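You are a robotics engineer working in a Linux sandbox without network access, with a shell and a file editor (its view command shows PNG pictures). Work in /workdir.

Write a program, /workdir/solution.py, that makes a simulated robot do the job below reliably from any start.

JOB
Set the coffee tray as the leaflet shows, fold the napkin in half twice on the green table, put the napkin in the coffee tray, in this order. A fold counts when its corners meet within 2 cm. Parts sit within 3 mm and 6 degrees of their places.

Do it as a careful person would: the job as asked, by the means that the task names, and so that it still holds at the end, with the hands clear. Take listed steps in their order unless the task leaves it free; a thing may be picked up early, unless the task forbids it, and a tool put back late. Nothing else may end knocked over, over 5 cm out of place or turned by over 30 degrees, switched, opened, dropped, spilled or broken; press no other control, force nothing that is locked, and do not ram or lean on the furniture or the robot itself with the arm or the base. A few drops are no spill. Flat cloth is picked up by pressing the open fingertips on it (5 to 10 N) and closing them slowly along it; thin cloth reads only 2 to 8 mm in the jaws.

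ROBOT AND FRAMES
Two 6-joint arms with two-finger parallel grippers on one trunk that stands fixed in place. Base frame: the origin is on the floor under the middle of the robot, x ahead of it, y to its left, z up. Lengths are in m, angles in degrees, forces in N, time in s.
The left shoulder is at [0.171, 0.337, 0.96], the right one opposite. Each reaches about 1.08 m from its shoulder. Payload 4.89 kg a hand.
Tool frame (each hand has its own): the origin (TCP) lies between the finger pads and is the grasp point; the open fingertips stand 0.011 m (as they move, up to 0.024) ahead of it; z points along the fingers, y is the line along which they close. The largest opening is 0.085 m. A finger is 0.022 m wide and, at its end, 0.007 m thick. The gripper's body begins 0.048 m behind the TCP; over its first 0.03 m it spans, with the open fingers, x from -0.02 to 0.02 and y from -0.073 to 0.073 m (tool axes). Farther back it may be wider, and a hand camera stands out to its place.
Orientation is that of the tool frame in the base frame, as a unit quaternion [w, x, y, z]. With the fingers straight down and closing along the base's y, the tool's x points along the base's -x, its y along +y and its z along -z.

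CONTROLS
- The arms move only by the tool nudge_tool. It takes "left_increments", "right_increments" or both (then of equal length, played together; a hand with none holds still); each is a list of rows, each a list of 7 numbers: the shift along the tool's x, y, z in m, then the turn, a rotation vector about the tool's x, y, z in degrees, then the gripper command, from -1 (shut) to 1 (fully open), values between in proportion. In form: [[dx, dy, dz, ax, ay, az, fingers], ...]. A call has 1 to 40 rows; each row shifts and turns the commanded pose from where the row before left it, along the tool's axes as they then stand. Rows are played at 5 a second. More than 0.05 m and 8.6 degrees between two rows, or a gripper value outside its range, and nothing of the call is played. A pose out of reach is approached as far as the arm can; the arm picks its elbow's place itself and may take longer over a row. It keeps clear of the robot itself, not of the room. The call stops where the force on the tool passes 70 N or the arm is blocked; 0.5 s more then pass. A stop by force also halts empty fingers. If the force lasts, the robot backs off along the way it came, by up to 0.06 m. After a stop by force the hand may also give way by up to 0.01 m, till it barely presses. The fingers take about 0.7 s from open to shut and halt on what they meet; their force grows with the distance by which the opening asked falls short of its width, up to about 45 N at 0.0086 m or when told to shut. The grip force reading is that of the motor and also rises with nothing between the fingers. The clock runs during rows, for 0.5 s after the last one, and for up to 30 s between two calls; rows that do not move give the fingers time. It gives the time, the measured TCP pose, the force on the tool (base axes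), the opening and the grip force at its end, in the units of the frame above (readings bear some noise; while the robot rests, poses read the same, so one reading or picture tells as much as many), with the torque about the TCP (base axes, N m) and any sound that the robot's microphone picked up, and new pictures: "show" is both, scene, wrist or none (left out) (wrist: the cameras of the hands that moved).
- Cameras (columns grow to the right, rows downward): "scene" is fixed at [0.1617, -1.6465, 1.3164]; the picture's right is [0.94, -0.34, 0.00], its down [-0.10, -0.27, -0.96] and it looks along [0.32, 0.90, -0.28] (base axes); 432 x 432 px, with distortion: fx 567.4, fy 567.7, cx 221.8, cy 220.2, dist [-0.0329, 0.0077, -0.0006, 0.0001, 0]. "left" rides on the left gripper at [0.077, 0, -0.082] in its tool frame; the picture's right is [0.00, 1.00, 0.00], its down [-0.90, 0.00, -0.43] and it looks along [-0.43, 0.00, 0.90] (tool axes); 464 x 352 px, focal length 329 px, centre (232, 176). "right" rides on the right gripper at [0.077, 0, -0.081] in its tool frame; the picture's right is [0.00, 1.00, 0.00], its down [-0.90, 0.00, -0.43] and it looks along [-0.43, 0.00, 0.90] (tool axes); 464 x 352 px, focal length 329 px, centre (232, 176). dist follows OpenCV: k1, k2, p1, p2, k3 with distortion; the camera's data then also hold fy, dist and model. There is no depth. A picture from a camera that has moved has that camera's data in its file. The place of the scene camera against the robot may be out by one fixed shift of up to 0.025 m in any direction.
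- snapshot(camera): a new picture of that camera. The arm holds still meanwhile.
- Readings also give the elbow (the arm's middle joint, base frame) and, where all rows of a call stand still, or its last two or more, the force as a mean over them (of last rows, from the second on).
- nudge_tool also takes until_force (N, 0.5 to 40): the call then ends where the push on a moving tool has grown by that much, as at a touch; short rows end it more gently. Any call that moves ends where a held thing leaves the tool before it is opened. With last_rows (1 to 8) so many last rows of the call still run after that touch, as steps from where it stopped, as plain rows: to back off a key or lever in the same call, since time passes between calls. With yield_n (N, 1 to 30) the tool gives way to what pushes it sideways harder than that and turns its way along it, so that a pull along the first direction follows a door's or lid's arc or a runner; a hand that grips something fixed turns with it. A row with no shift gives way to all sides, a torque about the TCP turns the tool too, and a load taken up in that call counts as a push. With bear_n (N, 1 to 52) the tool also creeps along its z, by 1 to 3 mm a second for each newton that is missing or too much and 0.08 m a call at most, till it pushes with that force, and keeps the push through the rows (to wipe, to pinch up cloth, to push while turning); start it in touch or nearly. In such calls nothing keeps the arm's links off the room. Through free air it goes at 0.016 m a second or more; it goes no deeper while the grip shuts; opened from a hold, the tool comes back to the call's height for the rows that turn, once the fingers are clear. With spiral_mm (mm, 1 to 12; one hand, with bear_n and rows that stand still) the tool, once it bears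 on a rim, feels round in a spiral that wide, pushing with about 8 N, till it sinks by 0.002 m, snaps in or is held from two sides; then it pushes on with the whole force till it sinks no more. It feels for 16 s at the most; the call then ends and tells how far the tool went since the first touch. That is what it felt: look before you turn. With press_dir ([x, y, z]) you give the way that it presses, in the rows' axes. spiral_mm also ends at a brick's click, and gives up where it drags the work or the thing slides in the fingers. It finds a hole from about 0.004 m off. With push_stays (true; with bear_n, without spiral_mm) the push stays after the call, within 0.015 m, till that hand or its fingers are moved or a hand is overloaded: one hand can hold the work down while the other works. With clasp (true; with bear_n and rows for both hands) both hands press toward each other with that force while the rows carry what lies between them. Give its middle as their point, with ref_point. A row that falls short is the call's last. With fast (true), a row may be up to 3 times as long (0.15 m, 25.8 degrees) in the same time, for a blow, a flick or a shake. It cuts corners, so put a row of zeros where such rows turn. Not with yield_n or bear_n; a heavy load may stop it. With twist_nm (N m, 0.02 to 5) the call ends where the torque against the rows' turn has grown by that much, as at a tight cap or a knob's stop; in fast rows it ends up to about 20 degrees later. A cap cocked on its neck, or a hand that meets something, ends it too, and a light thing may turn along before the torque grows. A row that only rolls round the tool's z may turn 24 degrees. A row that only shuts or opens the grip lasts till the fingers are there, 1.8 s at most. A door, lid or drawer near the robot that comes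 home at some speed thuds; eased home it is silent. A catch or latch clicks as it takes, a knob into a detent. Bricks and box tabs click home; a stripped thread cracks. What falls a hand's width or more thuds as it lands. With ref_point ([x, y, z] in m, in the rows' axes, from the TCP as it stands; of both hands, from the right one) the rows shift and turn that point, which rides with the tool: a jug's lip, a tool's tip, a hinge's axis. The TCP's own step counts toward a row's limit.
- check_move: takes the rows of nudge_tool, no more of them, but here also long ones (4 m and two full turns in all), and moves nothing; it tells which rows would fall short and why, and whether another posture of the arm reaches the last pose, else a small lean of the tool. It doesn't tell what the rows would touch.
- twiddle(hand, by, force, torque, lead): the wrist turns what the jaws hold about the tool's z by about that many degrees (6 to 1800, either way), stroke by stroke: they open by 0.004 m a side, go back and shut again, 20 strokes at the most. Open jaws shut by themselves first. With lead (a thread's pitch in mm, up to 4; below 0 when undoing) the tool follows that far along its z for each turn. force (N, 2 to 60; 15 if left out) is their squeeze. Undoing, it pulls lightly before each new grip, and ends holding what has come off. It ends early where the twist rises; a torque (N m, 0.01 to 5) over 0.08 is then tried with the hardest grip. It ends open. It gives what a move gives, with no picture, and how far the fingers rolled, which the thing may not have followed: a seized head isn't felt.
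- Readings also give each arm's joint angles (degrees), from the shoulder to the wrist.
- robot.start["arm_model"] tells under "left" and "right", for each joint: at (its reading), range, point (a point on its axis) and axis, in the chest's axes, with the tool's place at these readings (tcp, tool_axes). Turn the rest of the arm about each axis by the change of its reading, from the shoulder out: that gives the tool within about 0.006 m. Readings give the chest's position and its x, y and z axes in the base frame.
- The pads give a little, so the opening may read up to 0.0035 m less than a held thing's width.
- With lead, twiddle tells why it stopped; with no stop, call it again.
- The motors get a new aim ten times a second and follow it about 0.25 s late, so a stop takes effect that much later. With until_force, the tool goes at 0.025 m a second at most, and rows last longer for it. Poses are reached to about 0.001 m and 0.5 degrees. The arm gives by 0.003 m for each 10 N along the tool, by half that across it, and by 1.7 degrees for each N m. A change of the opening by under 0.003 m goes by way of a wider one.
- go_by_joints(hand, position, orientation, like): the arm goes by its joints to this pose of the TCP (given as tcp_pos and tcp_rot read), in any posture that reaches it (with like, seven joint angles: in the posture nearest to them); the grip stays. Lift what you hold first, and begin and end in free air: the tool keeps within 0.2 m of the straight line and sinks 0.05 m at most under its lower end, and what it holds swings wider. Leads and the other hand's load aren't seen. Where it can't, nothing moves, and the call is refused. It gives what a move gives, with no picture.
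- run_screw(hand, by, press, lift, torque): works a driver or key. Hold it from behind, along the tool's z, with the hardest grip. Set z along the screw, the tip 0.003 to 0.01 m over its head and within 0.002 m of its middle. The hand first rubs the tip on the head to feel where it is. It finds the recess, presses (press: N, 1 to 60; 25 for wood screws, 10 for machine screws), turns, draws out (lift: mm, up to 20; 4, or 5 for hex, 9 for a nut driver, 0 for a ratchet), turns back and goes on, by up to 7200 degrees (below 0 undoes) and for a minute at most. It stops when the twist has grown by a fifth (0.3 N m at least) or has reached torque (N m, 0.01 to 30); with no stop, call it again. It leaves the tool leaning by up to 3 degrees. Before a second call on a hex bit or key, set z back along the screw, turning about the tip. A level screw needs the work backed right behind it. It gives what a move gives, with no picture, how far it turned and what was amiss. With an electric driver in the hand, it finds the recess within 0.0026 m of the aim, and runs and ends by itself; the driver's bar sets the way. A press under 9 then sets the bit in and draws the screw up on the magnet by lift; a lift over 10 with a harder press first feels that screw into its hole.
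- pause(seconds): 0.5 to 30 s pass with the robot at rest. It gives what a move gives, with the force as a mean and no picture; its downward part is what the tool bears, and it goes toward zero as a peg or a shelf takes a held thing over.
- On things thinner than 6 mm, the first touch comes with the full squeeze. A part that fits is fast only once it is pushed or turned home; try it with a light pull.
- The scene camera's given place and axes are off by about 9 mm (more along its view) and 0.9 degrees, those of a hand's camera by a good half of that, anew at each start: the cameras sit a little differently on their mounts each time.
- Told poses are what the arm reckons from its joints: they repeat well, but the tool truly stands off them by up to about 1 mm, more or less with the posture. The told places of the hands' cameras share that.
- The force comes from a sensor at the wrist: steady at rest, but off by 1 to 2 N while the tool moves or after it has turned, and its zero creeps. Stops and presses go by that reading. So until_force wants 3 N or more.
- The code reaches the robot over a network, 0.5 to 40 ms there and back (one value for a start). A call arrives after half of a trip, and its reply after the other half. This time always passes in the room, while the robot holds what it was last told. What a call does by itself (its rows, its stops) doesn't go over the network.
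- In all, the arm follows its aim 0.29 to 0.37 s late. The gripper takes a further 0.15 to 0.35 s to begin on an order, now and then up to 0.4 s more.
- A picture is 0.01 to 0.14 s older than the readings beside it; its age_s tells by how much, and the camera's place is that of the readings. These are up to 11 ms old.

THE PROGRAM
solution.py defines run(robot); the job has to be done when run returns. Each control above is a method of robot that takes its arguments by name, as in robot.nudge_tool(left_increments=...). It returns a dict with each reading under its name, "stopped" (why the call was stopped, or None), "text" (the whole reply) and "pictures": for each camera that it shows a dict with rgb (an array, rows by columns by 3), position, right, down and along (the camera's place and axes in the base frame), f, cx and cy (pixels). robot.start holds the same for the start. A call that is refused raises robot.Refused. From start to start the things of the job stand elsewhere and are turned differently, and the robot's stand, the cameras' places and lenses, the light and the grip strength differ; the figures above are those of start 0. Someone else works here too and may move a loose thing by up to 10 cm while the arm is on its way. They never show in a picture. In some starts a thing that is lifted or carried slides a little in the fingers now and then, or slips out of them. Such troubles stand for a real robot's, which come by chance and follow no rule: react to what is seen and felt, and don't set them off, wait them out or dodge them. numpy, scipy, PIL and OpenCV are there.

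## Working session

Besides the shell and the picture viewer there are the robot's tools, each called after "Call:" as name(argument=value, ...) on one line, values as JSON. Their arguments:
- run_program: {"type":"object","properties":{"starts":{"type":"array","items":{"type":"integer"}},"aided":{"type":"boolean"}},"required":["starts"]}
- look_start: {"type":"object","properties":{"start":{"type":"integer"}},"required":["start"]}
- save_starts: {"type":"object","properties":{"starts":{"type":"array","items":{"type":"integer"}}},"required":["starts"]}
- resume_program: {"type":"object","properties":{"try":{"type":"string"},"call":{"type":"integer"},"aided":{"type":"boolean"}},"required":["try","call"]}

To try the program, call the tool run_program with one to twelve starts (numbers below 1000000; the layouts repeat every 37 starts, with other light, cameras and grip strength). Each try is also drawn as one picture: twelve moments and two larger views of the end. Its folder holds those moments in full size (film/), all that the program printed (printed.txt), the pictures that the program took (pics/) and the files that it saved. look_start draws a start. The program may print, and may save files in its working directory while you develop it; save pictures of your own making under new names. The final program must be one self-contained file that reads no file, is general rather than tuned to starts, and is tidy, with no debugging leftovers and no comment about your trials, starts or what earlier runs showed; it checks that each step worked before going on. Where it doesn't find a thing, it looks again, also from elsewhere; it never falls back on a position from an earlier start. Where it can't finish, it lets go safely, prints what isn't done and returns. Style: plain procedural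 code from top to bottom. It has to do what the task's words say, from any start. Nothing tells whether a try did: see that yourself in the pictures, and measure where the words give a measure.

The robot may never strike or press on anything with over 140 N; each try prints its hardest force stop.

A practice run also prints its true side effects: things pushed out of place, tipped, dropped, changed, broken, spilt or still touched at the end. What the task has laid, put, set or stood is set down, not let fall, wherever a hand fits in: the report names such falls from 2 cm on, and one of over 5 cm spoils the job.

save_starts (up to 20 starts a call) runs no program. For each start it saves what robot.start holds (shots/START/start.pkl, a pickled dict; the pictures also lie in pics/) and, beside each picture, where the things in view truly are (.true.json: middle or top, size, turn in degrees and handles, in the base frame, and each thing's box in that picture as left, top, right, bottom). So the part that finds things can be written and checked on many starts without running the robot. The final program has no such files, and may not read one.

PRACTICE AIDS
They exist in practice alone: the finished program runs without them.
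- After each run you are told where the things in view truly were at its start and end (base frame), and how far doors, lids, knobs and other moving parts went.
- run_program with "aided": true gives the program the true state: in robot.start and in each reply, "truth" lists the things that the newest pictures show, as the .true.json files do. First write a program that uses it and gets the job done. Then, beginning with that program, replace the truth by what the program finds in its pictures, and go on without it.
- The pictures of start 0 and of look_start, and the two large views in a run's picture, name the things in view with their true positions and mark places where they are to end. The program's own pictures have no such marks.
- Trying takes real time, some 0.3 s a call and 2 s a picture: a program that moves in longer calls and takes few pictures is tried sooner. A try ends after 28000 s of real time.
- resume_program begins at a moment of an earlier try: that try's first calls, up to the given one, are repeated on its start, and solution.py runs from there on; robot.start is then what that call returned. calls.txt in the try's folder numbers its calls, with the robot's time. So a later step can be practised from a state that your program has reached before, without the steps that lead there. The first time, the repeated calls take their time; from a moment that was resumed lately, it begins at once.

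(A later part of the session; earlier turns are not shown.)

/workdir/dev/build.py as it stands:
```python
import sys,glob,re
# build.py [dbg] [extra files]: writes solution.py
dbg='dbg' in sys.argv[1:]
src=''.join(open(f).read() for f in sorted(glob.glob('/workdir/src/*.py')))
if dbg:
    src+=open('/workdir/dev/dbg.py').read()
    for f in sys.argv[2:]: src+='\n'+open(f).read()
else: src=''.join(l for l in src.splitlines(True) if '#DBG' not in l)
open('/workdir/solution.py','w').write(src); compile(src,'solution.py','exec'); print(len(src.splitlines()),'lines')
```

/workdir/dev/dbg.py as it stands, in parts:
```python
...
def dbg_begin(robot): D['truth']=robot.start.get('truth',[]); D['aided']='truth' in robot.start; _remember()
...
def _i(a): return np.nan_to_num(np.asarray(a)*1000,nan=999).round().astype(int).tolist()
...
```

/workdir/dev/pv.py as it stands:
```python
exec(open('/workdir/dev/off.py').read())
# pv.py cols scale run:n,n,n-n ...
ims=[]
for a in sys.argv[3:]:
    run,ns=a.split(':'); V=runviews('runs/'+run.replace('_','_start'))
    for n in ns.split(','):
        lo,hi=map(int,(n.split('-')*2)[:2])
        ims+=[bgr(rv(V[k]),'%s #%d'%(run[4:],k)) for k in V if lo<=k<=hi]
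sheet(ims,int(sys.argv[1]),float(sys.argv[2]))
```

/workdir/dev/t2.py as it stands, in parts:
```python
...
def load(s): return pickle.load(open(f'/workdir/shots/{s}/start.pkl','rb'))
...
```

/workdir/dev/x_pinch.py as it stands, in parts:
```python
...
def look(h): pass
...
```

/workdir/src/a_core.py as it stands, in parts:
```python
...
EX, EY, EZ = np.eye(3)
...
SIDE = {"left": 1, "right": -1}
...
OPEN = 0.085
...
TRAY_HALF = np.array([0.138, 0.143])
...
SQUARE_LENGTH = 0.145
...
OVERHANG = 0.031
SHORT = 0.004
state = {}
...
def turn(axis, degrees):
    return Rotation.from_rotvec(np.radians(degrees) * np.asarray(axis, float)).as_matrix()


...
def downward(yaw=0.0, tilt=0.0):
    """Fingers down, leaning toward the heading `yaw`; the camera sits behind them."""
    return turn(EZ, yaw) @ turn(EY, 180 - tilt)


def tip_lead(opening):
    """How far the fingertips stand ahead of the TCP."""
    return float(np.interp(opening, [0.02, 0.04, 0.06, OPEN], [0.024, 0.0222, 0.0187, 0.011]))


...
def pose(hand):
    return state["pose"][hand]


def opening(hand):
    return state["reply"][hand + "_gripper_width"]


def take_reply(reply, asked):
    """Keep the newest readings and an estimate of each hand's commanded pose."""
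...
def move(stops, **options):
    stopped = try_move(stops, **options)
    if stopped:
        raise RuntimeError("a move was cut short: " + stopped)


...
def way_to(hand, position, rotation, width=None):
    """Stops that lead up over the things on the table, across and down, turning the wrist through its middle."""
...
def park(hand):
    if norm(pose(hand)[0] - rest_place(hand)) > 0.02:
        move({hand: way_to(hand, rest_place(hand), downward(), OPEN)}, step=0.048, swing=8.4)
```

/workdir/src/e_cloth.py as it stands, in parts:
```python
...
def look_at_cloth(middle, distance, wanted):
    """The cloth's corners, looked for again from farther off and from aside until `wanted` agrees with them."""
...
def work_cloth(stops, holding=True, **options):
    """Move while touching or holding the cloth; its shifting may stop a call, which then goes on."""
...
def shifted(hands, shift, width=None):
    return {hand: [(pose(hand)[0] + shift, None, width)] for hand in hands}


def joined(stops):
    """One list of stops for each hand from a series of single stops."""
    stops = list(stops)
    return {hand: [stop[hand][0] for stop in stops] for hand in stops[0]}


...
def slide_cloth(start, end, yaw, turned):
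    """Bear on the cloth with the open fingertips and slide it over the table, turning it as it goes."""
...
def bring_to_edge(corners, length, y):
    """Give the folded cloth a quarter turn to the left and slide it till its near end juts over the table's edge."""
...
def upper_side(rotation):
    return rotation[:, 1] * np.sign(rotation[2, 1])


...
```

View /workdir/runs/031_start12/film.png

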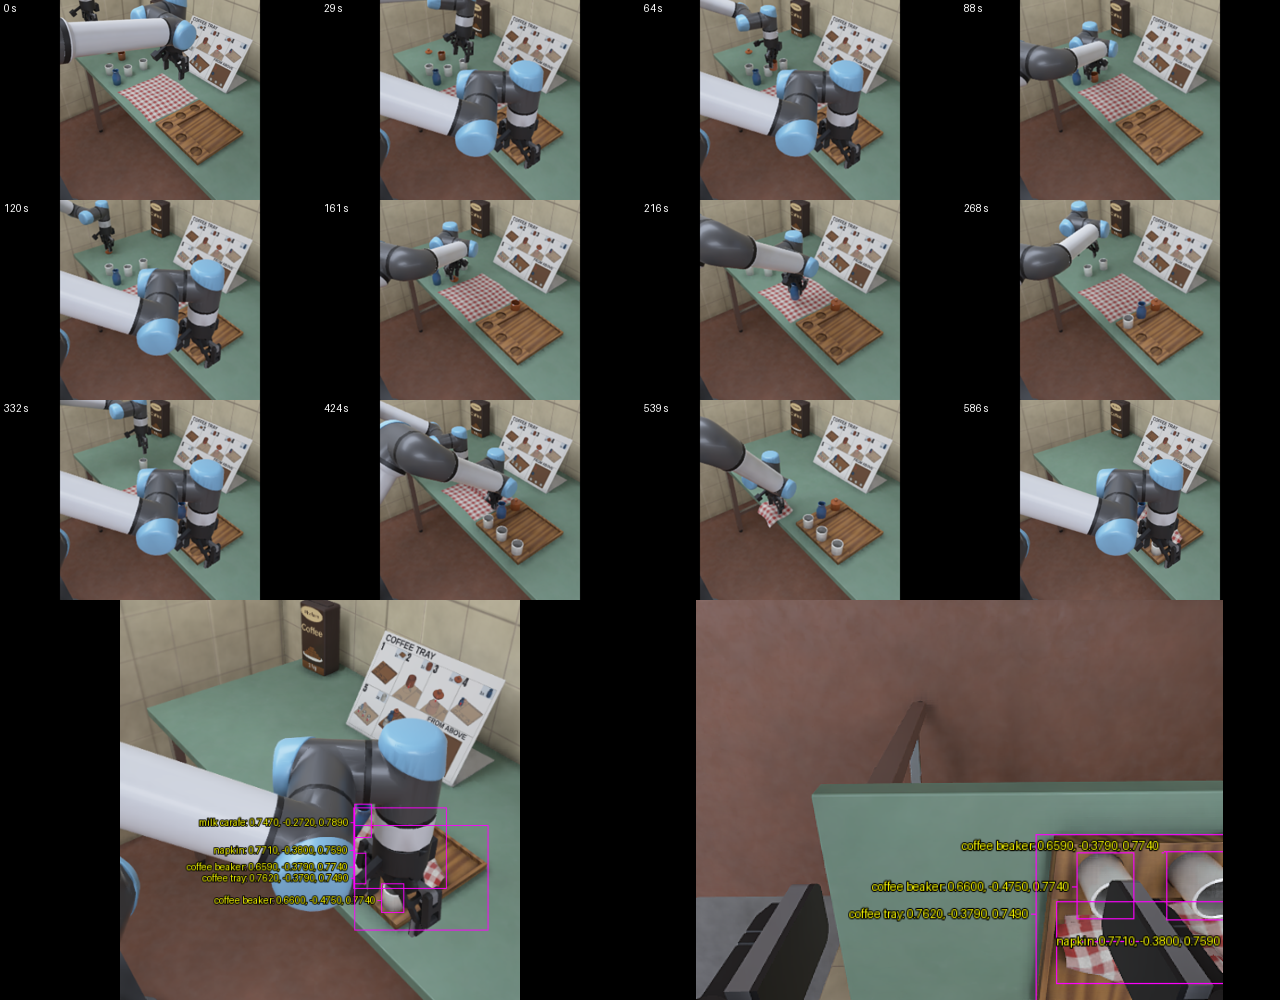

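```bash
cd /workdir && for r in 031_start1 031_start10 031_start14 031_start19 031_start24 030_start13 030_start17 030_start2 030_start21 030_start35 030_start8; do echo == $r; grep -E "RES (cloth|at edge|clamp|apex|hang)" runs/$r/log.txt | awk '/apex/{f=1} f' | tail -n +2 | cut -c1-230; done
```

```text
== 031_start1
RES cloth #244 ([[54, 68], [71, -91], [216, -92], [208, 65]], [160, 145, 156, 154]) true ([[204, 63, 3], [204, 59, 1], [208, 60, 2], [206, 59, 3]], 5, 0.772)
RES cloth #251 ([[5, -13], [5, -166], [108, -161], [122, -14]], [153, 104, 148, 117]) true ([[-29, -17, -9], [-22, -17, -14], [-22, -12, -13], [-25, -16, -8]], 9, 0.77)
RES at edge [0.9, 0.3, 0.0] 1.0
RES clamp [0.0037] [[3.0, 1.9, 6.5]]
RES hang #259 [[-70, 81, 264], [-66, 76, 255], [-73, 75, 254], [-70, 82, 257]] 12 1.01 
== 031_start10
RES cloth #254 ([[56, 66], [70, -96], [214, -97], [210, 57]], [163, 144, 154, 154]) true ([[208, 56, 3], [204, 53, 1], [210, 54, 1], [209, 52, 2]], 6, 0.771)
RES cloth #262 ([[5, -59], [5, -214], [106, -200], [121, -57]], [155, 103, 143, 116]) true ([[-27, -61, -14], [-21, -67, -18], [-21, -61, -18], [-23, -62, -12]], 9, 0.771)
RES at edge [-0.2, 0.5, 0.0] 4.3
RES clamp [0.0044] [[-2.4, 3.4, 1.0]]
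RES hang #270 [[-74, 78, 264], [-68, 74, 255], [-75, 73, 256], [-73, 79, 258]] 12 1.01 
== 031_start14
RES cloth #293 ([[53, 67], [69, -89], [213, -94], [208, 63]], [157, 144, 157, 154]) true ([[204, 62, 3], [202, 57, 1], [207, 58, 1], [206, 58, 3]], 6, 0.772)
RES cloth #300 ([[5, -61], [5, -216], [110, -208], [122, -61]], [154, 105, 148, 118]) true ([[-31, -63, -11], [-23, -65, -14], [-23, -59, -14], [-26, -60, -11]], 9, 0.767)
RES at edge [2.1, -1.4, 0.0] 2.1
RES clamp [0.004] [[1.7, -0.3, 3.5]]
RES hang #308 [[-75, 81, 267], [-71, 75, 255], [-79, 75, 255], [-78, 77, 258]] 14 1.013 
== 031_start19
RES cloth #245 ([[52, 64], [66, -95], [214, -95], [207, 60]], [160, 148, 155, 155]) true ([[202, 58, 4], [203, 55, 1], [208, 56, 2], [204, 54, 3]], 7, 0.771)
RES cloth #252 ([[5, -62], [5, -217], [109, -207], [121, -60]], [155, 105, 147, 116]) true ([[-27, -70, -17], [-20, -67, -18], [-21, -62, -17], [-23, -66, -13]], 10, 0.771)
RES at edge [1.0, -0.1, 0.0] 3.0
RES clamp [0.0036] [[-3.2, -0.8, 7.6]]
RES hang #260 [[-72, 79, 262], [-71, 73, 253], [-78, 73, 252], [-74, 79, 254]] 13 1.008 
== 031_start24
RES cloth #265 ([[60, 67], [75, -94], [220, -93], [214, 60]], [162, 145, 153, 154]) true ([[212, 57, 3], [204, 57, 1], [211, 57, 1], [212, 53, 2]], 9, 0.771)
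RES cloth #273 ([[5, -58], [5, -211], [113, -201], [123, -54]], [153, 109, 147, 119]) true ([[-29, -58, -6], [-24, -65, -14], [-24, -60, -13], [-24, -59, -5]], 12, 0.769)
RES at edge [4.4, -2.3, 0.0] 3.7
RES clamp [0.0036] [[-0.3, -0.1, 8.1]]
RES hang #281 [[-74, 80, 264], [-65, 73, 256], [-74, 73, 256], [-75, 77, 254]] 14 1.01 
== 030_start13
RES cloth #90 ([[60, 147], [72, -16], [217, -16], [208, 145]], [164, 145, 161, 148]) true ([[197, 132, 3], [197, 139, 1], [201, 141, 2], [208, 129, 3]], 15, 0.771)
RES cloth #97 ([[5, 84], [5, -67], [122, -61], [125, 89]], [151, 118, 150, 120]) true ([[-24, 76, -7], [-25, 77, -18], [-26, 81, -18], [-20, 87, -5]], 17, 0.769)
RES at edge [9.5, -5.4, 0.0] 2.4
RES cloth #104 ([[5, 93], [5, -61], [100, -57], [112, 91]], [154, 95, 149, 108]) true ([[-27, 85, -21], [-15, 85, -37], [-16, 90, -37], [-24, 95, -18]], 23, 0.769)
RES at edge [-8.1, -0.2, 0.0] 0.7
RES cloth #111 ([[5, 92], [5, -60], [99, -60], [116, 88]], [152, 94, 149, 112]) true ([[-25, 87, -19], [-11, 86, -35], [-12, 91, -34], [-21, 96, -15]], 24, 0.77)
RES at edge [-6.5, -0.8, 0.0] -1.0
RES cloth #118 ([[5, 93], [5, -60], [104, -60], [121, 89]], [154, 99, 150, 117]) true ([[-24, 87, -14], [-22, 87, -23], [-22, 92, -22], [-19, 96, -10]], 16, 0.77)
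RES at edge [-1.4, -0.2, 0.0] -0.9
RES clamp [0.0163] [[0.3, 2.1, 1.5]]
RES hang #126 [[-71, 73, 270], [-66, 60, 256], [-66, 68, 265], [-81, 74, 260]] 21 1.018 
== 030_start17
RES cloth #77 ([[52, 195], [68, 35], [220, 38], [206, 192]], [161, 152, 154, 154]) true ([[201, 187, 3], [202, 190, 1], [206, 192, 1], [204, 185, 3]], 8, 0.772)
RES cloth #85 ([[5, 134], [5, -19], [112, -17], [123, 137]], [153, 107, 154, 118]) true ([[-25, 131, -7], [-23, 132, -17], [-24, 136, -16], [-23, 133, -6]], 11, 0.772)
RES at edge [3.1, -2.7, 0.0] 1.0
RES clamp [0.0032] [[3.3, 0.1, 6.4]]
RES hang #93 [[-73, 84, 259], [-70, 71, 256], [-75, 71, 255], [-73, 78, 250]] 14 1.008 
== 030_start2
RES cloth #76 ([[58, 145], [73, -14], [217, -16], [210, 141]], [160, 144, 156, 153]) true ([[206, 141, 3], [200, 137, 1], [205, 138, 2], [207, 137, 2]], 7, 0.771)
RES cloth #83 ([[5, 79], [5, -75], [111, -69], [120, 79]], [154, 107, 148, 116]) true ([[-29, 81, -17], [-22, 76, -19], [-22, 81, -19], [-25, 83, -14]], 9, 0.765)
RES at edge [1.7, -8.4, 0.0] 1.4
RES clamp [0.0035] [[4.4, 3.2, 5.4]]
RES hang #91 [[-82, 79, 267], [-74, 73, 255], [-79, 72, 257], [-83, 75, 257]] 16 1.013 
== 030_start21
RES cloth #78 ([[53, 146], [70, -12], [215, -12], [207, 146]], [159, 145, 157, 154]) true ([[202, 145, 4], [201, 140, 1], [206, 141, 2], [205, 139, 3]], 7, 0.771)
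RES cloth #85 ([[5, 84], [5, -70], [112, -63], [123, 85]], [154, 107, 149, 119]) true ([[-29, 81, -14], [-21, 81, -16], [-22, 85, -16], [-23, 84, -11]], 8, 0.769)
RES at edge [3.5, -4.4, 0.0] 1.9
RES clamp [0.0035] [[2.8, 0.4, 7.3]]
RES hang #93 [[-72, 77, 266], [-69, 74, 254], [-75, 74, 255], [-74, 77, 257]] 13 1.012 
== 030_start35
RES cloth #78 ([[54, 98], [69, -62], [217, -60], [209, 93]], [160, 149, 153, 154]) true ([[204, 91, 3], [204, 90, 1], [209, 91, 1], [205, 87, 3]], 6, 0.772)
RES cloth #85 ([[5, 38], [5, -116], [107, -112], [120, 38]], [154, 102, 151, 116]) true ([[-28, 32, -10], [-23, 33, -16], [-23, 38, -15], [-25, 33, -8]], 9, 0.772)
RES at edge [-0.5, -2.4, 0.0] 1.2
RES clamp [0.0037] [[0.7, 4.3, 6.6]]
RES hang #93 [[-75, 77, 262], [-71, 73, 256], [-79, 73, 254], [-74, 79, 256]] 10 1.01 
== 030_start8
RES cloth #76 ([[64, 150], [71, -15], [219, -16], [215, 140]], [165, 147, 157, 152]) true ([[212, 134, 2], [200, 138, 1], [205, 139, 2], [211, 132, 2]], 13, 0.77)
RES cloth #83 ([[5, 82], [5, -72], [111, -59], [120, 84]], [154, 108, 143, 116]) true ([[-26, 86, -11], [-24, 75, -21], [-25, 79, -20], [-23, 85, -11]], 15, 0.771)
RES at edge [2.0, -6.7, 0.0] 3.7
RES clamp [0.0036] [[2.3, -4.6, 3.4]]
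RES hang #91 [[-79, 86, 266], [-68, 72, 259], [-75, 72, 260], [-82, 79, 257]] 19 1.012 
```

```bash
cd /workdir && awk '/#291 picture/{f=1} f' runs/031_start12/log.txt | head -24 | cut -c1-220; python dev/pv.py 3 1 031_12:270,277,284,291,309 031_14:296-304; ls runs/031_start12/pics | tail -8
```

```text
  #291 picture right
RES cloth #291 ([[5, -10], [5, -165], [105, -162], [123, -14]], [154, 100, 149, 118]) true ([[-30, -17, -30], [-20, -13, -20], [-20, -8, -20], [-22, -7, -19]], 17, 0.762)
RES at edge [-0.3, -0.7, 0.0] -0.3
  #292 548.1 right [ 0.5176 -0.0614  0.86  ] -> [0.5183, -0.0604, 0.86] [-0.3, 5.3, 3.8] 0.08 0.0 
  #293 549.7 right [ 0.5176 -0.0614  0.744 ] -> [0.518, -0.0618, 0.7434] [-0.2, 5.4, 3.9] 0.08 0.1 
  #294 551.3 right [ 0.5766 -0.0614  0.744 ] -> [0.5772, -0.0614, 0.7437] [-0.1, 5.7, 3.4] 0.0803 0.0 
  #295 556.7 right [ 0.5513 -0.0614  0.7578] -> [0.5519, -0.0608, 0.758] [-0.4, 5.5, 4.4] 0.0141 39.1 
RES clamp [0.0141] [[-0.4, 5.5, 4.4]]
  #296 560.5 right [ 0.6454 -0.0612  0.9043] -> [0.6456, -0.062, 0.905] [0.2, 4.4, 2.0] 0.0136 38.1 
  #297 562.5 right [ 0.6454 -0.0615  1.0146] -> [0.6455, -0.0622, 1.0147] [0.2, 4.4, 1.4] 0.0131 37.0 
  #298 567.5 right [ 0.7696 -0.3371  1.0076] -> [0.7706, -0.3374, 1.0075] [0.1, 1.2, 0.0] 0.0128 34.3 
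RES hang #299 [[-54, 70, 275], [-54, 86, 40], [-60, 82, 40], [-76, 63, 254]] 236 1.021 
  #300 569.7 right [ 0.7696 -0.3371  0.8912] -> [0.7704, -0.3369, 0.8915] [0.8, 0.7, 1.0] 0.0128 34.1 
RES low #301 [[-54, 71, 159], [-94, 129, 13], [-89, 126, 13], [-75, 61, 133]] 162 0.905 
  #302 574.5 right [ 0.7702 -0.4814  0.7734] -> [0.7701, -0.4809, 0.7736] [0.5, 1.6, 1.4] 0.0128 34.4 
RES laid #303 [[-54, -80, 38], [-74, 115, 14], [-121, 107, 13], [-75, -77, 18]] 200 0.819 
  #304 576.3 right [ 0.7701 -0.4758  0.7793] -> [0.7701, -0.4763, 0.7793] [0.3, 1.4, 0.8] 0.02 0.0 
  #305 577.7 right [ 0.7701 -0.476   0.7793] -> [0.7701, -0.4763, 0.7793] [0.5, 1.2, 0.8] 0.02 0.0 
  #306 579.3 right [ 0.7703 -0.5126  0.8134] -> [0.7703, -0.5129, 0.8141] [0.9, 1.6, 0.8] 0.02 0.0 
  #307 580.5 right [ 0.7703 -0.5127  0.9037] -> [0.7707, -0.5128, 0.9035] [0.3, 1.6, 0.9] 0.02 0.1 
  #308 582.5 right [ 0.7303 -0.3599  1.0109] -> [0.7307, -0.3596, 1.0115] [0.2, -0.8, -0.4] 0.0851 0.0 
  #309 picture right
tray [ 0.7644 -0.3804  0.2408] 0.9383561643835616
RES in tray #309 [[-54, -99, 1], [-75, 114, 14], [-122, 104, 13], [-68, -90, 1]] 214 0.818 
341_scene.json
341_scene.png
343_scene.json
343_scene.png
345_scene.json
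345_scene.png
351_right.json
351_right.png
```

View /workdir/dev/m.png

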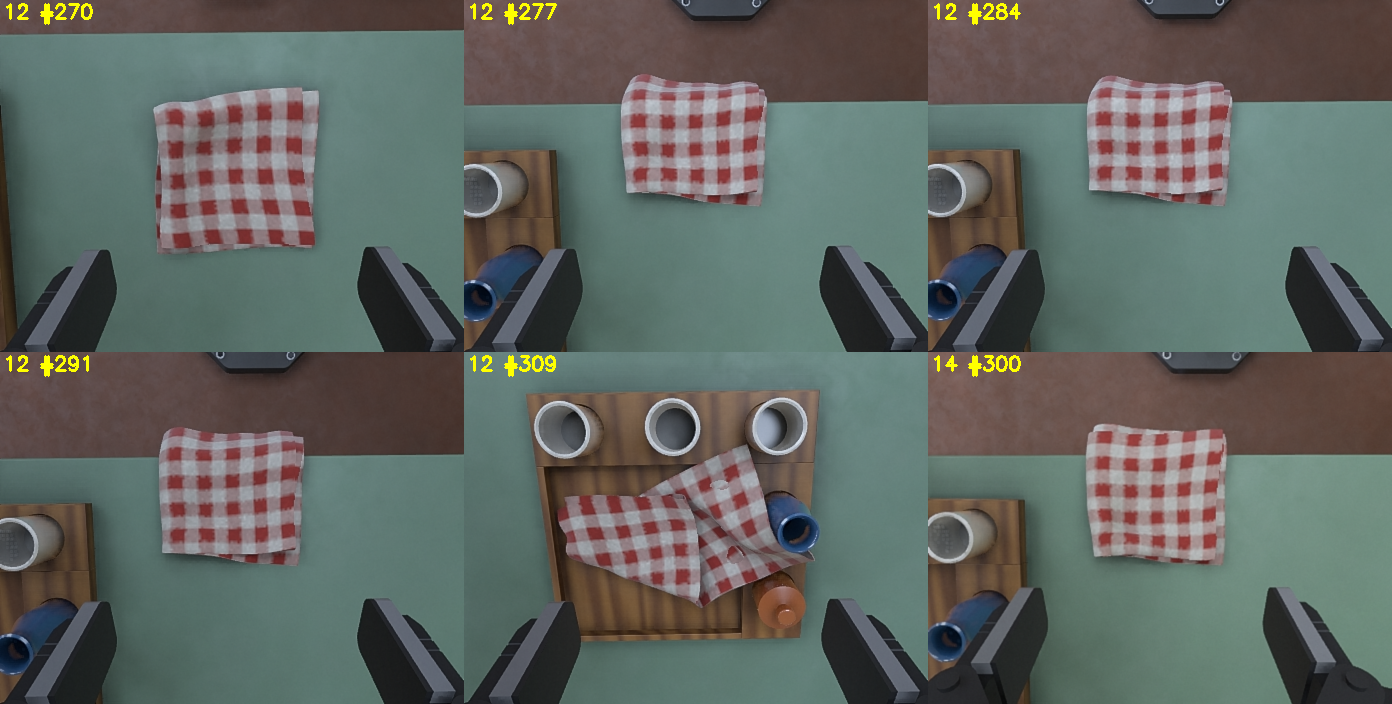

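```bash
cd /workdir && sed -n '86,92p' runs/030_start13/calls.txt | cut -c1-160; sed -n '74,78p' runs/030_start8/calls.txt | cut -c1-160;  sed -n '74,78p' runs/030_start2/calls.txt | cut -c1-160; grep survey runs/030_start{2,8,13}/log.txt | cut -c1-200
cat > dev/x_clamp.py <<'EOF'
import glob as _glob
def _restore(robot):
    src=open('/workdir/dev/resume.txt').read().split(); V=_pk.load(open('/workdir/runs/%s/views.pkl'%src[0],'rb')); n=int(src[1])
    state.update(robot=robot, pose={}, green={}, loose=[], placed=[], grip={hand: OPEN for hand in SIDE}, mount={hand: np.zeros(6) for hand in SIDE})
    for k,d in V.items():
        if k<=n: state['mount'][d['hand']]=d['mount']; state.update(d['state'])
    for h in SIDE:
        m=[d['mount'] for k,d in V.items() if d['hand']==h]; state['mount'][h]=m[-1]
    take_reply(robot.start, {}); dbg_begin(robot); D['aided']=True
def clamp2(jaws,sweep):
    def lower_tip(back, z, width):
        return {hand: [(np.array([state["edge"] - back, y, z]) + upper_side(rotation) * width / 2
                        - rotation[:, 2] * tip_lead(width), rotation, width)] for hand, (y, rotation) in jaws.items()}
    for hand, (stop,) in lower_tip(0.07, 0.82, 0.08).items():
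        move({hand: way_to(hand, *stop)})
    move(lower_tip(0.07, 0.70, 0.08), step=0.025)
    move(lower_tip(0.011, 0.70, 0.08), step=0.015, hold=1)
    widths = np.linspace(0.076, 0, 20)
    backs=np.interp(widths,[0,.012,.036,.06,.08],[SHORT,SHORT+.002,.009+sweep,.011,.011]); heights=np.interp(widths,[0,.024,.036,.08],[.744,.742,.737,.70])
    work_cloth(joined(map(lower_tip, backs, heights, widths)), False, hold=4)
    return lower_tip
def run(robot):
    global OVERHANG
    _restore(robot)
    try:
        y=state["tray"][1] + TRAY_HALF[1] + 0.15
        sq=look_at_cloth(np.array([state['edge']+.14,y+.08]),.36,lambda f:True)
        corners=bring_to_edge(sq,SQUARE_LENGTH,y)
        for over,tilt,sweep in TRIALS:
            corners = look_at_cloth(np.array([state['edge']+.06,y]), 0.36, lambda found: True)
            for k in range(3):
                mid=corners[2:].mean(0)-EX*SQUARE_LENGTH/2; gx=state['edge']-over+SQUARE_LENGTH/2
                if abs(mid[0]-gx)<.003: break
                slide_cloth(mid+EX*.015,np.array([gx+.015,y,0]),0,0)
                corners = look_at_cloth(np.array([state['edge']+.06,y]), 0.36, lambda found: True)
            o=np.array([state['edge'],y,.74]); before=_i((D['nap']-o)[:,::2])
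            park('left')
            try: lt=clamp2({"right": (corners[:2, 1].mean() + .026, downward(0, tilt) @ turn(EZ, 90))},sweep)
            except RuntimeError as e: dbg('RES fail',e); move(shifted(['right'],[-.02,0,.1])); continue
            w=opening('right'); look('right'); 
            dbg('RES TRIAL',over,tilt,sweep,'w',w,before,'->',_i((D['nap']-o)[:,::2]),state['reply']['right_joint angles'],state['reply']['right_ft_force'])
            work_cloth(joined(lt(b,z,w_) for b,z,w_ in ((.006,.741,.01),(.008,.738,.025),(.012,.72,.05),(.012,.70,.08),(.07,.70,.08),(.07,.82,.08))),False,step=.012)
    except Exception as e:
        import traceback; dbg('RES ERR',repr(e),[l.strip() for l in traceback.format_exc().splitlines() if 'File' in l])
TRIALS=[(o,t,s) for o in (.031,.037,.043) for t,s in ((85,.006),(72,.006),(55,.006),(55,0))]
EOF
echo 030_start2 76 > dev/resume.txt; python dev/build.py dbg dev/x_clamp.py
```

```text
86 166.2 s nudge_tool
87 167.4 s nudge_tool
88 171.0 s nudge_tool
89 174.0 s nudge_tool
90 174.0 s snapshot
91 177.2 s nudge_tool
92 178.6 s nudge_tool
74 146.1 s nudge_tool
75 149.1 s nudge_tool
76 149.1 s snapshot
77 151.7 s nudge_tool
78 153.0 s nudge_tool
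74 153.0 s nudge_tool
75 156.1 s nudge_tool
76 156.1 s snapshot
77 158.7 s nudge_tool
78 160.1 s nudge_tool
runs/030_start2/log.txt:survey [ 0.8108 -0.2815 -0.0586] (array([0.8039, 0.0406]), 0.6227537989616394, array([0.3166, 0.3083])) 0.6256565711468387
runs/030_start8/log.txt:survey [ 0.8104 -0.2785  0.0724] (array([0.827, 0.037]), 0.0, array([0.312, 0.312])) 0.6253369014908713
runs/030_start13/log.txt:survey [ 0.8604 -0.2769  0.0215] (array([0.9178, 0.0558]), -1.8476104736328125, array([0.3118, 0.3135])) 0.6747698451906908
1399 lines
```

Call:
resume_program(try="030_start2", call=76, aided=true)

```text
start 2: the program ran to its end; ended at 527 s after 162 calls; force stops 0; side effects: none; picture: runs/032_start2/film.png
truly, at the start (base frame, m): coffee beaker middle [0.773, 0.38, 0.768], turned 50.0 degrees; coffee beaker middle [0.731, 0.297, 0.768], turned 147.0 degrees; coffee beaker middle [0.885, 0.443, 0.768], turned -74.0 degrees; sugar pot middle [0.983, 0.382, 0.763], turned -176.0 degrees; sugar pot lid middle [0.85, 0.247, 0.755], turned 75.0 degrees; milk carafe middle [0.776, 0.462, 0.783], turned -116.0 degrees; napkin middle [0.806, 0.041, 0.74], its own corners [[0.644, 0.192, 0.741], [0.655, -0.11, 0.741], [0.958, -0.105, 0.741], [0.947, 0.198, 0.741]], 100% lying open; green table top [0.985, 0.03, 0.74], turned -90.0 degrees; coffee tray top [0.841, -0.311, 0.746], turned -90.0 degrees; coffee tray middle [0.81, -0.28, 0.749], turned -90.0 degrees
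truly, at the end (base frame, m): coffee beaker middle [0.773, 0.38, 0.768], turned 50.0 degrees; coffee beaker middle [0.731, 0.297, 0.768], turned 147.0 degrees; coffee beaker middle [0.885, 0.443, 0.768], turned -74.0 degrees; sugar pot middle [0.983, 0.382, 0.763], turned -176.0 degrees; sugar pot lid middle [0.85, 0.247, 0.755], turned 75.0 degrees; milk carafe middle [0.776, 0.462, 0.783], turned -116.0 degrees; napkin middle [0.651, 0.021, 0.738], its own corners [[0.591, 0.082, 0.708], [0.624, 0.094, 0.705], [0.623, 0.089, 0.729], [0.607, 0.082, 0.717]], 25% lying open; green table top [0.985, 0.03, 0.74], turned -90.0 degrees; coffee tray top [0.841, -0.311, 0.746], turned -90.0 degrees; coffee tray middle [0.81, -0.28, 0.749], turned -90.0 degrees
```

```bash
cd /workdir; grep -E "RES (TRIAL|fail|ERR)" runs/032_start2/log.txt | cut -c1-290
```

```text
RES TRIAL 0.031 85 0.006 w 0.0032 [[-29, -18], [-21, -19], [-22, -18], [-24, -14]] -> [[-36, 7], [-27, -2], [-28, -3], [-29, 1]] [42.0, 77.7, 0.0, 88.6, 249.3, 131.9, 94.9] [3.3, 3.9, 1.0]
RES TRIAL 0.031 72 0.006 w 0.0035 [[-31, -18], [-22, -16], [-23, -16], [-25, -13]] -> [[-34, 13], [-25, -1], [-27, -1], [-27, 7]] [41.1, 68.4, 0.0, 98.0, 233.2, 128.7, 105.0] [3.7, 4.4, 3.2]
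RES TRIAL 0.031 55 0.006 w 0.0051 [[-32, -20], [-21, -17], [-22, -18], [-25, -14]] -> [[-31, 21], [-24, 5], [-24, 7], [-24, 10]] [39.1, 56.9, 0.0, 104.0, 208.9, 121.2, 115.0] [4.3, 3.4, 2.6]
RES TRIAL 0.031 55 0 w 0.0035 [[-31, -21], [-21, -16], [-21, -16], [-24, -14]] -> [[-33, 22], [-22, 10], [-23, 11], [-23, 14]] [39.4, 56.8, 0.0, 103.6, 208.7, 121.6, 114.9] [5.2, 3.2, 7.9]
RES TRIAL 0.037 85 0.006 w 0.016 [[-24, -39], [-14, -33], [-14, -32], [-17, -31]] -> [[-35, -1], [-18, -16], [-27, -1], [-30, 2]] [42.8, 78.1, 0.0, 87.1, 248.2, 132.4, 94.8] [3.4, 4.6, 0.7]
RES TRIAL 0.037 72 0.006 w 0.0035 [[-27, -41], [-9, -35], [-11, -33], [-19, -31]] -> [[-32, -5], [-18, -29], [-13, -13], [-20, -16]] [42.0, 68.9, 0.0, 96.5, 232.3, 129.6, 105.2] [2.2, 4.0, 4.0]
RES TRIAL 0.037 55 0.006 w 0.0038 [[-35, -34], [-2, -35], [-3, -16], [-28, -24]] -> [[-39, 20], [-19, -31], [-17, -5], [-21, -5]] [39.7, 57.0, 0.0, 103.1, 208.5, 121.7, 115.2] [4.1, 2.5, 6.2]
RES TRIAL 0.037 55 0 w 0.0038 [[-38, -32], [-2, -36], [-2, -10], [-27, -23]] -> [[-30, 15], [-8, -35], [-13, -2], [-18, -1]] [39.7, 57.0, 0.0, 103.0, 208.5, 121.6, 115.1] [4.6, 3.3, 6.8]
RES TRIAL 0.043 85 0.006 w 0.0035 [[-35, -35], [-2, -36], [-2, -9], [-24, -25]] -> [[-55, 12], [-14, -31], [-7, -8], [-19, -13]] [43.0, 78.1, 0.0, 86.7, 247.7, 132.8, 94.9] [2.3, 5.1, 1.8]
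RES TRIAL 0.043 72 0.006 w 0.0029 [[-39, -33], [-2, -35], [-2, -10], [-29, -20]] -> [[-49, 30], [-15, -31], [-11, -11], [-35, -7]] [42.3, 69.0, 0.0, 95.8, 231.5, 129.9, 105.4] [2.7, 4.5, 3.8]
RES TRIAL 0.043 55 0.006 w 0.0035 [[-41, -26], [-2, -35], [-3, -14], [-26, -25]] -> [[-33, 27], [-8, -35], [-19, -8], [-20, 7]] [40.0, 57.3, 0.0, 102.5, 208.4, 122.1, 115.1] [4.8, 3.4, 7.5]
RES TRIAL 0.043 55 0 w 0.0035 [[-37, -31], [-2, -35], [-3, -13], [-21, -22]] -> [[-35, 16], [-8, -35], [-15, -7], [-24, 1]] [40.1, 57.3, 0.0, 102.4, 207.8, 122.0, 115.5] [4.0, 3.2, 5.7]
```

```bash
cd /workdir && for r in runs/031_start* runs/030_start* runs/029_start*; do grep -E "RES (cloth|at edge|clamp|apex|hang)" $r/log.txt | awk '/clamp/{print p2; print p; print $0; exit} {p2=p; p=$0}' | sed -e 's/.*true//' | cut -c1-100 | tr '\n' ' '; echo; done
cat > dev/x_clamp2.py <<'EOF'
exec(open('/workdir/dev/x_clamp.py').read().split('def run')[0])
def run(robot):
    global OVERHANG
    _restore(robot)
    try:
        y=state["tray"][1] + TRAY_HALF[1] + 0.15
        sq=look_at_cloth(np.array([state['edge']+.14,y+.08]),.36,lambda f:True)
        OVERHANG=.021
        corners=bring_to_edge(sq,SQUARE_LENGTH,y)
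        for over,tilt,sweep in TRIALS:
            corners = look_at_cloth(np.array([state['edge']+.06,y]), 0.36, lambda found: True)
            for k in range(3):
                mid=corners[2:].mean(0)-EX*SQUARE_LENGTH/2; gx=state['edge']-over+SQUARE_LENGTH/2
                dbg('RES slide',round((gx-mid[0])*1000,1))
                if abs(mid[0]-gx)<.002: break
                slide_cloth(mid+EX*.015,np.array([gx+.015,y,0]),0,0)
                corners = look_at_cloth(np.array([state['edge']+.06,y]), 0.36, lambda found: True)
            o=np.array([state['edge'],y,.74]); before=_i((D['nap']-o)[:,::2])
            park('left')
            try: lt=clamp2({"right": (corners[:2, 1].mean() + .026, downward(0, tilt) @ turn(EZ, 90))},sweep)
            except RuntimeError as e: dbg('RES fail',e); move(shifted(['right'],[-.02,0,.1])); continue
            w=opening('right'); look('right'); after=_i((D['nap']-o)[:,::2])
            p,R=pose('right'); start=p+R[:,2]*tip_lead(0); free=corners[2:,0].mean()-state['edge']+SHORT
            def tips(point, yaw, tilt):
                rotation = downward(yaw, tilt) @ turn(EZ, 90)
                return point - rotation[:, 2] * tip_lead(0), rotation, 0
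            quarter = np.radians(np.linspace(5, 90, 16))
            way=[tips(start + [0.7 * free * (1 - np.cos(angle)), 0, (free + 0.02) * np.sin(angle)], 0, tilt - (tilt-20) * angle / quarter[-1]) for angle in quarter]
            if over==TRIALS[-1][0] and tilt==TRIALS[-1][1] or over==.019:
                work_cloth({'right':way[:9]},hold=2); look('right'); dbg('RES lifted',opening('right'),_i((D['nap']-o)[:,::2]))
                work_cloth({'right':way[:8][::-1]+[(p,R,0)]})
            dbg('RES TRIAL',over,tilt,sweep,'w',w,before,'->',after,state['reply']['right_ft_force'])
            work_cloth(joined(lt(b,z,w_) for b,z,w_ in ((.006,.741,.01),(.008,.738,.025),(.012,.72,.05),(.012,.70,.08),(.07,.70,.08),(.07,.82,.08))),False,step=.012)
    except Exception as e:
        import traceback; dbg('RES ERR',repr(e),[l.strip() for l in traceback.format_exc().splitlines() if 'File' in l])
TRIALS=[(.019,72,.003),(.022,72,.003),(.025,72,.003),(.028,72,.003),(.031,72,.003),(.034,72,.003)]
EOF
python dev/build.py dbg dev/x_clamp2.py
```

```text
 ([[-33, 54, -17], [264, 57, 1], [270, 58, 1], [-29, 53, -11]], 304, 0.759) RES at edge [-0.6, 2.9, 0.0] -0.5 RES clamp [0.0022, 0.0022] [[-3.3, 2.2, 4.7], [-0.2, -4.3, -1.5]] 
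 ([[-31, 52, -18], [266, 54, 1], [273, 55, 1], [-25, 54, -12]], 305, 0.759) RES at edge [1.7, 2.9, 0.0] -1.0 RES clamp [0.0024, 0.0027] [[0.4, -2.4, 1.7], [5.9, 0.0, 3.7]] 
 ([[-31, 48, -25], [261, 53, 1], [268, 54, 1], [-28, 48, -17]], 300, 0.759) RES at edge [1.6, -2.2, 0.0] -0.3 RES clamp [0.0019, 0.0024] [[0.0, -0.1, 1.8], [-1.3, -3.5, 5.6]] 
 ([[-34, 53, -21], [262, 56, 1], [269, 58, 1], [-29, 54, -15]], 304, 0.759) RES at edge [-1.3, 2.0, 0.0] -0.4 RES clamp [0.0029, 0.0025] [[-2.6, -1.1, 2.4], [1.4, 0.6, 1.2]] 
 ([[-28, 50, -26], [264, 55, 1], [270, 57, 1], [-27, 51, -15]], 299, 0.759) RES at edge [-0.3, 1.3, 0.0] -0.3 RES clamp [0.0023, 0.0023] [[-2.4, -0.5, 4.2], [1.2, 2.0, 1.3]] 
 ([[-32, 50, -16], [265, 53, 1], [272, 53, 1], [-27, 52, -9]], 304, 0.759) RES at edge [1.4, 0.9, 0.0] -1.1 RES clamp [0.0024, 0.0024] [[0.1, -3.2, 6.3], [2.7, -1.7, 2.6]] 
 ([[-28, 135, -28], [260, 137, 1], [266, 139, 1], [-28, 134, -20]], 295, 0.759) RES at edge [-1.3, -0.3, 0.0] -0.4 RES clamp [0.0023, 0.0027] [[3.2, 2.6, -0.2], [0.1, -0.7, 3.5]] 
 ([[-32, 179, -25], [261, 189, 1], [266, 191, 1], [-29, 179, -17]], 299, 0.759) RES at edge [-2.1, 0.8, 0.0] 0.6 RES clamp [0.002, 0.0023] [[1.3, 0.1, 1.0], [-1.1, -1.2, 2.3]] 
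 ([[-31, 132, -24], [262, 136, 1], [268, 137, 1], [-29, 132, -16]], 300, 0.759) RES at edge [1.2, -1.6, 0.0] -0.3 RES clamp [0.0026, 0.0029] [[-1.0, 2.4, -3.9], [-2.3, -1.2, 7.9]] 
 ([[-29, 134, -25], [263, 138, 1], [268, 138, 1], [-28, 132, -16]], 298, 0.759) RES at edge [-0.3, -2.1, 0.0] -0.1 RES clamp [0.0024, 0.0024] [[0.3, -2.7, 2.3], [2.0, -1.2, 7.1]] 
 ([[-33, 82, -19], [264, 90, 1], [270, 91, 1], [-28, 82, -12]], 304, 0.759) RES at edge [0.1, 0.1, 0.0] 0.4 RES clamp [0.0022, 0.003] [[0.3, -0.4, 1.2], [-0.3, -2.0, 3.5]] 
 ([[-32, 136, -16], [267, 138, 1], [273, 139, 1], [-27, 137, -10]], 305, 0.759) RES at edge [4.9, 1.0, 0.0] -0.7 RES clamp [0.0025, 0.0032] [[-7.8, 5.0, 4.0], [3.8, 3.2, 6.0]] 
 ([[-29, 53, -26], [263, 58, 1], [270, 59, 1], [-27, 54, -15]], 300, 0.759) RES at edge [-1.1, 3.0, 0.0] -0.2 RES clamp [0.002, 0.0029] [[-4.0, 0.7, 10.1], [-0.4, -5.3, 2.2]] 

 ([[-31, 52, -22], [263, 53, 1], [269, 54, 1], [-26, 53, -16]], 301, 0.759) RES at edge [-0.9, 0.7, 0.0] -0.9 RES clamp [0.0023, 0.0023] [[3.1, 3.0, 4.1], [2.7, 1.2, 7.6]] 
 ([[-31, 183, -24], [263, 187, 1], [268, 188, 2], [-29, 181, -16]], 300, 0.759) RES at edge [-1.9, 1.8, 0.0] -0.0 RES clamp [0.002, 0.0023] [[1.0, 0.2, -0.6], [-0.7, -0.7, 2.0]] 
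 ([[-32, 128, -24], [261, 135, 1], [267, 136, 1], [-30, 128, -16]], 300, 0.759) RES at edge [0.1, -1.9, 0.0] 0.5 RES clamp [0.0019, 0.0029] [[-0.4, 1.7, -3.1], [-1.6, -0.3, 6.9]] 
 ([[-32, 54, -21], [265, 57, 1], [270, 57, 1], [-28, 53, -14]], 303, 0.759) RES at edge [0.1, 0.4, 0.0] -0.4 RES clamp [0.0023, 0.0023] [[2.3, 0.9, 5.3], [3.3, 0.4, 0.9]] 
1390 lines
```

Call:
resume_program(try="030_start2", call=76, aided=true)

```text
start 2: the program ran to its end; ended at 207 s after 27 calls; force stops 0; side effects: ct napkin on the floor; picture: runs/033_start2/film.png
truly, at the start (base frame, m): coffee beaker middle [0.773, 0.38, 0.768], turned 50.0 degrees; coffee beaker middle [0.731, 0.297, 0.768], turned 147.0 degrees; coffee beaker middle [0.885, 0.443, 0.768], turned -74.0 degrees; sugar pot middle [0.983, 0.382, 0.763], turned -176.0 degrees; sugar pot lid middle [0.85, 0.247, 0.755], turned 75.0 degrees; milk carafe middle [0.776, 0.462, 0.783], turned -116.0 degrees; napkin middle [0.806, 0.041, 0.74], its own corners [[0.644, 0.192, 0.741], [0.655, -0.11, 0.741], [0.958, -0.105, 0.741], [0.947, 0.198, 0.741]], 100% lying open; green table top [0.985, 0.03, 0.74], turned -90.0 degrees; coffee tray top [0.841, -0.311, 0.746], turned -90.0 degrees; coffee tray middle [0.81, -0.28, 0.749], turned -90.0 degrees
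truly, at the end (base frame, m): coffee beaker middle [0.773, 0.38, 0.768], turned 50.0 degrees; coffee beaker middle [0.731, 0.297, 0.768], turned 147.0 degrees; coffee beaker middle [0.885, 0.443, 0.768], turned -74.0 degrees; sugar pot middle [0.983, 0.382, 0.763], turned -176.0 degrees; sugar pot lid middle [0.85, 0.247, 0.755], turned 75.0 degrees; milk carafe middle [0.776, 0.462, 0.783], turned -116.0 degrees; napkin middle [0.626, -0.001, 0.022], its own corners [[0.53, 0.001, 0.002], [0.664, 0.065, 0.002], [0.663, 0.07, 0.002], [0.665, 0.083, 0.001]], 21% lying open; green table top [0.985, 0.03, 0.74], turned -90.0 degrees; coffee tray top [0.841, -0.311, 0.746], turned -90.0 degrees; coffee tray middle [0.81, -0.28, 0.749], turned -90.0 degrees
```

```bash
cd /workdir; cat runs/033_start2/log.txt | cut -c1-230
```

```text
  #1 157.3 right [0.7079 0.0915 0.9843] -> [0.708, 0.0918, 0.9846] [-0.3, 0.0, 0.7] 0.0851 0.1 
  #2 picture right
RES cloth #2 ([[59, 145], [74, -17], [218, -15], [211, 140]], [162, 144, 156, 152]) true ([[206, 141, 3], [200, 137, 1], [205, 138, 2], [207, 137, 2]], 7, 0.771)
  #3 160.0 right [0.766  0.0632 0.8125] -> [0.7656, 0.0635, 0.8131] [1.7, 0.0, 0.5] 0.0813 0.0 
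  #4 161.4 right [0.766  0.0632 0.7605] -> [0.7655, 0.0636, 0.7607] [1.4, -0.4, 0.8] 0.0813 0.0 
  #5 164.3 right [0.7658 0.0633 0.7606] -> [0.7669, 0.0637, 0.7562] [1.8, 0.0, 8.2] 0.0781 2.9 {'bear_n': 6.5}
RES bear [0.7669 0.0637 0.7562] [1.8, 0.0, 8.2]
  #6 169.0 right [0.6752 0.0115 0.7562] -> [0.6754, 0.0116, 0.756] [0.8, 0.2, 9.4] 0.0784 2.8 
  #7 170.1 right [0.6752 0.0115 0.8161] -> [0.6746, 0.0111, 0.7694] [-2.1, -0.4, 1.7] 0.0803 0.1 
  stopped stopped in row 3 (right hand): the held thing left the tool; the commanded pose is now the measured one
  #8 171.3 right [0.6752 0.0115 0.8161] -> [0.6748, 0.0112, 0.8163] [-1.5, 0.0, 1.2] 0.0803 0.1 
  #9 173.8 right [0.7049 0.0115 0.9961] -> [0.7038, 0.0118, 0.9964] [-0.4, -0.3, -0.6] 0.0851 0.0 
  #10 picture right
RES cloth #10 ([[5, 78], [5, -74], [118, -68], [132, 79]], [152, 114, 148, 127]) true ([[-24, 83, -6], [-16, 76, -11], [-16, 81, -10], [-19, 83, -6]], 12, 0.765)
RES at edge [0.9, -8.1, 0.0] 1.5
  #11 175.1 right [0.6934 0.0115 0.9961] -> [0.6933, 0.0111, 0.996] [-0.5, -0.2, 0.0] 0.0851 0.0 
  #12 picture right
RES cloth #12 ([[4, 78], [4, -74], [119, -68], [131, 79]], [151, 115, 147, 127]) true ([[-24, 83, -6], [-16, 76, -11], [-16, 81, -10], [-19, 83, -6]], 12, 0.765)
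RES slide 1.0
  #13 179.3 right [0.5561 0.0282 0.8619] -> [0.5553, 0.028, 0.8614] [3.4, 3.8, 0.4] 0.0806 0.1 
  #14 180.9 right [0.5561 0.0282 0.7419] -> [0.5563, 0.0283, 0.7418] [3.1, 3.7, 0.8] 0.0806 0.0 
  #15 182.6 right [0.6151 0.0282 0.7419] -> [0.6151, 0.028, 0.7419] [3.5, 3.4, 0.7] 0.0806 0.0 
  #16 188.2 right [0.5988 0.0282 0.7514] -> [0.5987, 0.0289, 0.7525] [3.8, 3.6, 4.4] 0.0032 31.1 
  #17 picture right
  #18 191.4 right [0.6379 0.0284 0.8767] -> [0.6372, 0.0288, 0.8758] [3.1, 2.9, -0.3] 0.0032 31.2 
  #19 picture right
RES lifted 0.0032 [[19, 138], [15, 121], [13, 122], [15, 124]]
  #20 193.9 right [0.5988 0.0284 0.7518] -> [0.5983, 0.0276, 0.7534] [2.5, 4.0, 7.3] 0.0032 32.0 
RES TRIAL 0.019 72 0.003 w 0.0032 [[-24, -6], [-16, -11], [-16, -10], [-19, -6]] -> [[-23, 16], [-17, 1], [-18, 1], [-18, 4]] [2.5, 4.0, 7.3]
  #21 199.4 right [0.5561 0.0282 0.8619] -> [0.557, 0.0296, 0.8597] [3.4, 3.5, 0.2] 0.0803 0.1 
  #22 203.5 right [0.6934 0.0115 0.9961] -> [0.694, 0.0107, 0.9955] [-0.5, -0.6, -0.1] 0.0845 0.1 
  #23 picture right
RES cloth #23 None true ([[-96, 1, -738], [38, 65, -738], [37, 70, -738], [39, 83, -739]], 158, 0.094)
  #24 205.2 right [0.6446 0.0115 1.0905] -> [0.6453, 0.0115, 1.0907] [0.3, -0.2, 0.4] 0.0845 0.1 
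  #25 picture right
RES cloth #25 None true ([[-96, 1, -738], [38, 65, -738], [37, 70, -738], [39, 83, -739]], 158, 0.094)
  #26 207.4 right [0.6963 0.0036 0.9961] -> [0.6962, 0.0038, 0.9959] [-1.9, -0.6, 0.5] 0.0845 0.0 
  #27 picture right
RES cloth #27 None true ([[-96, 1, -738], [38, 65, -738], [37, 70, -738], [39, 83, -739]], 158, 0.094)
RES ERR TypeError("'NoneType' object is not subscriptable") ['File "solution.py", line 1367, in run']
```

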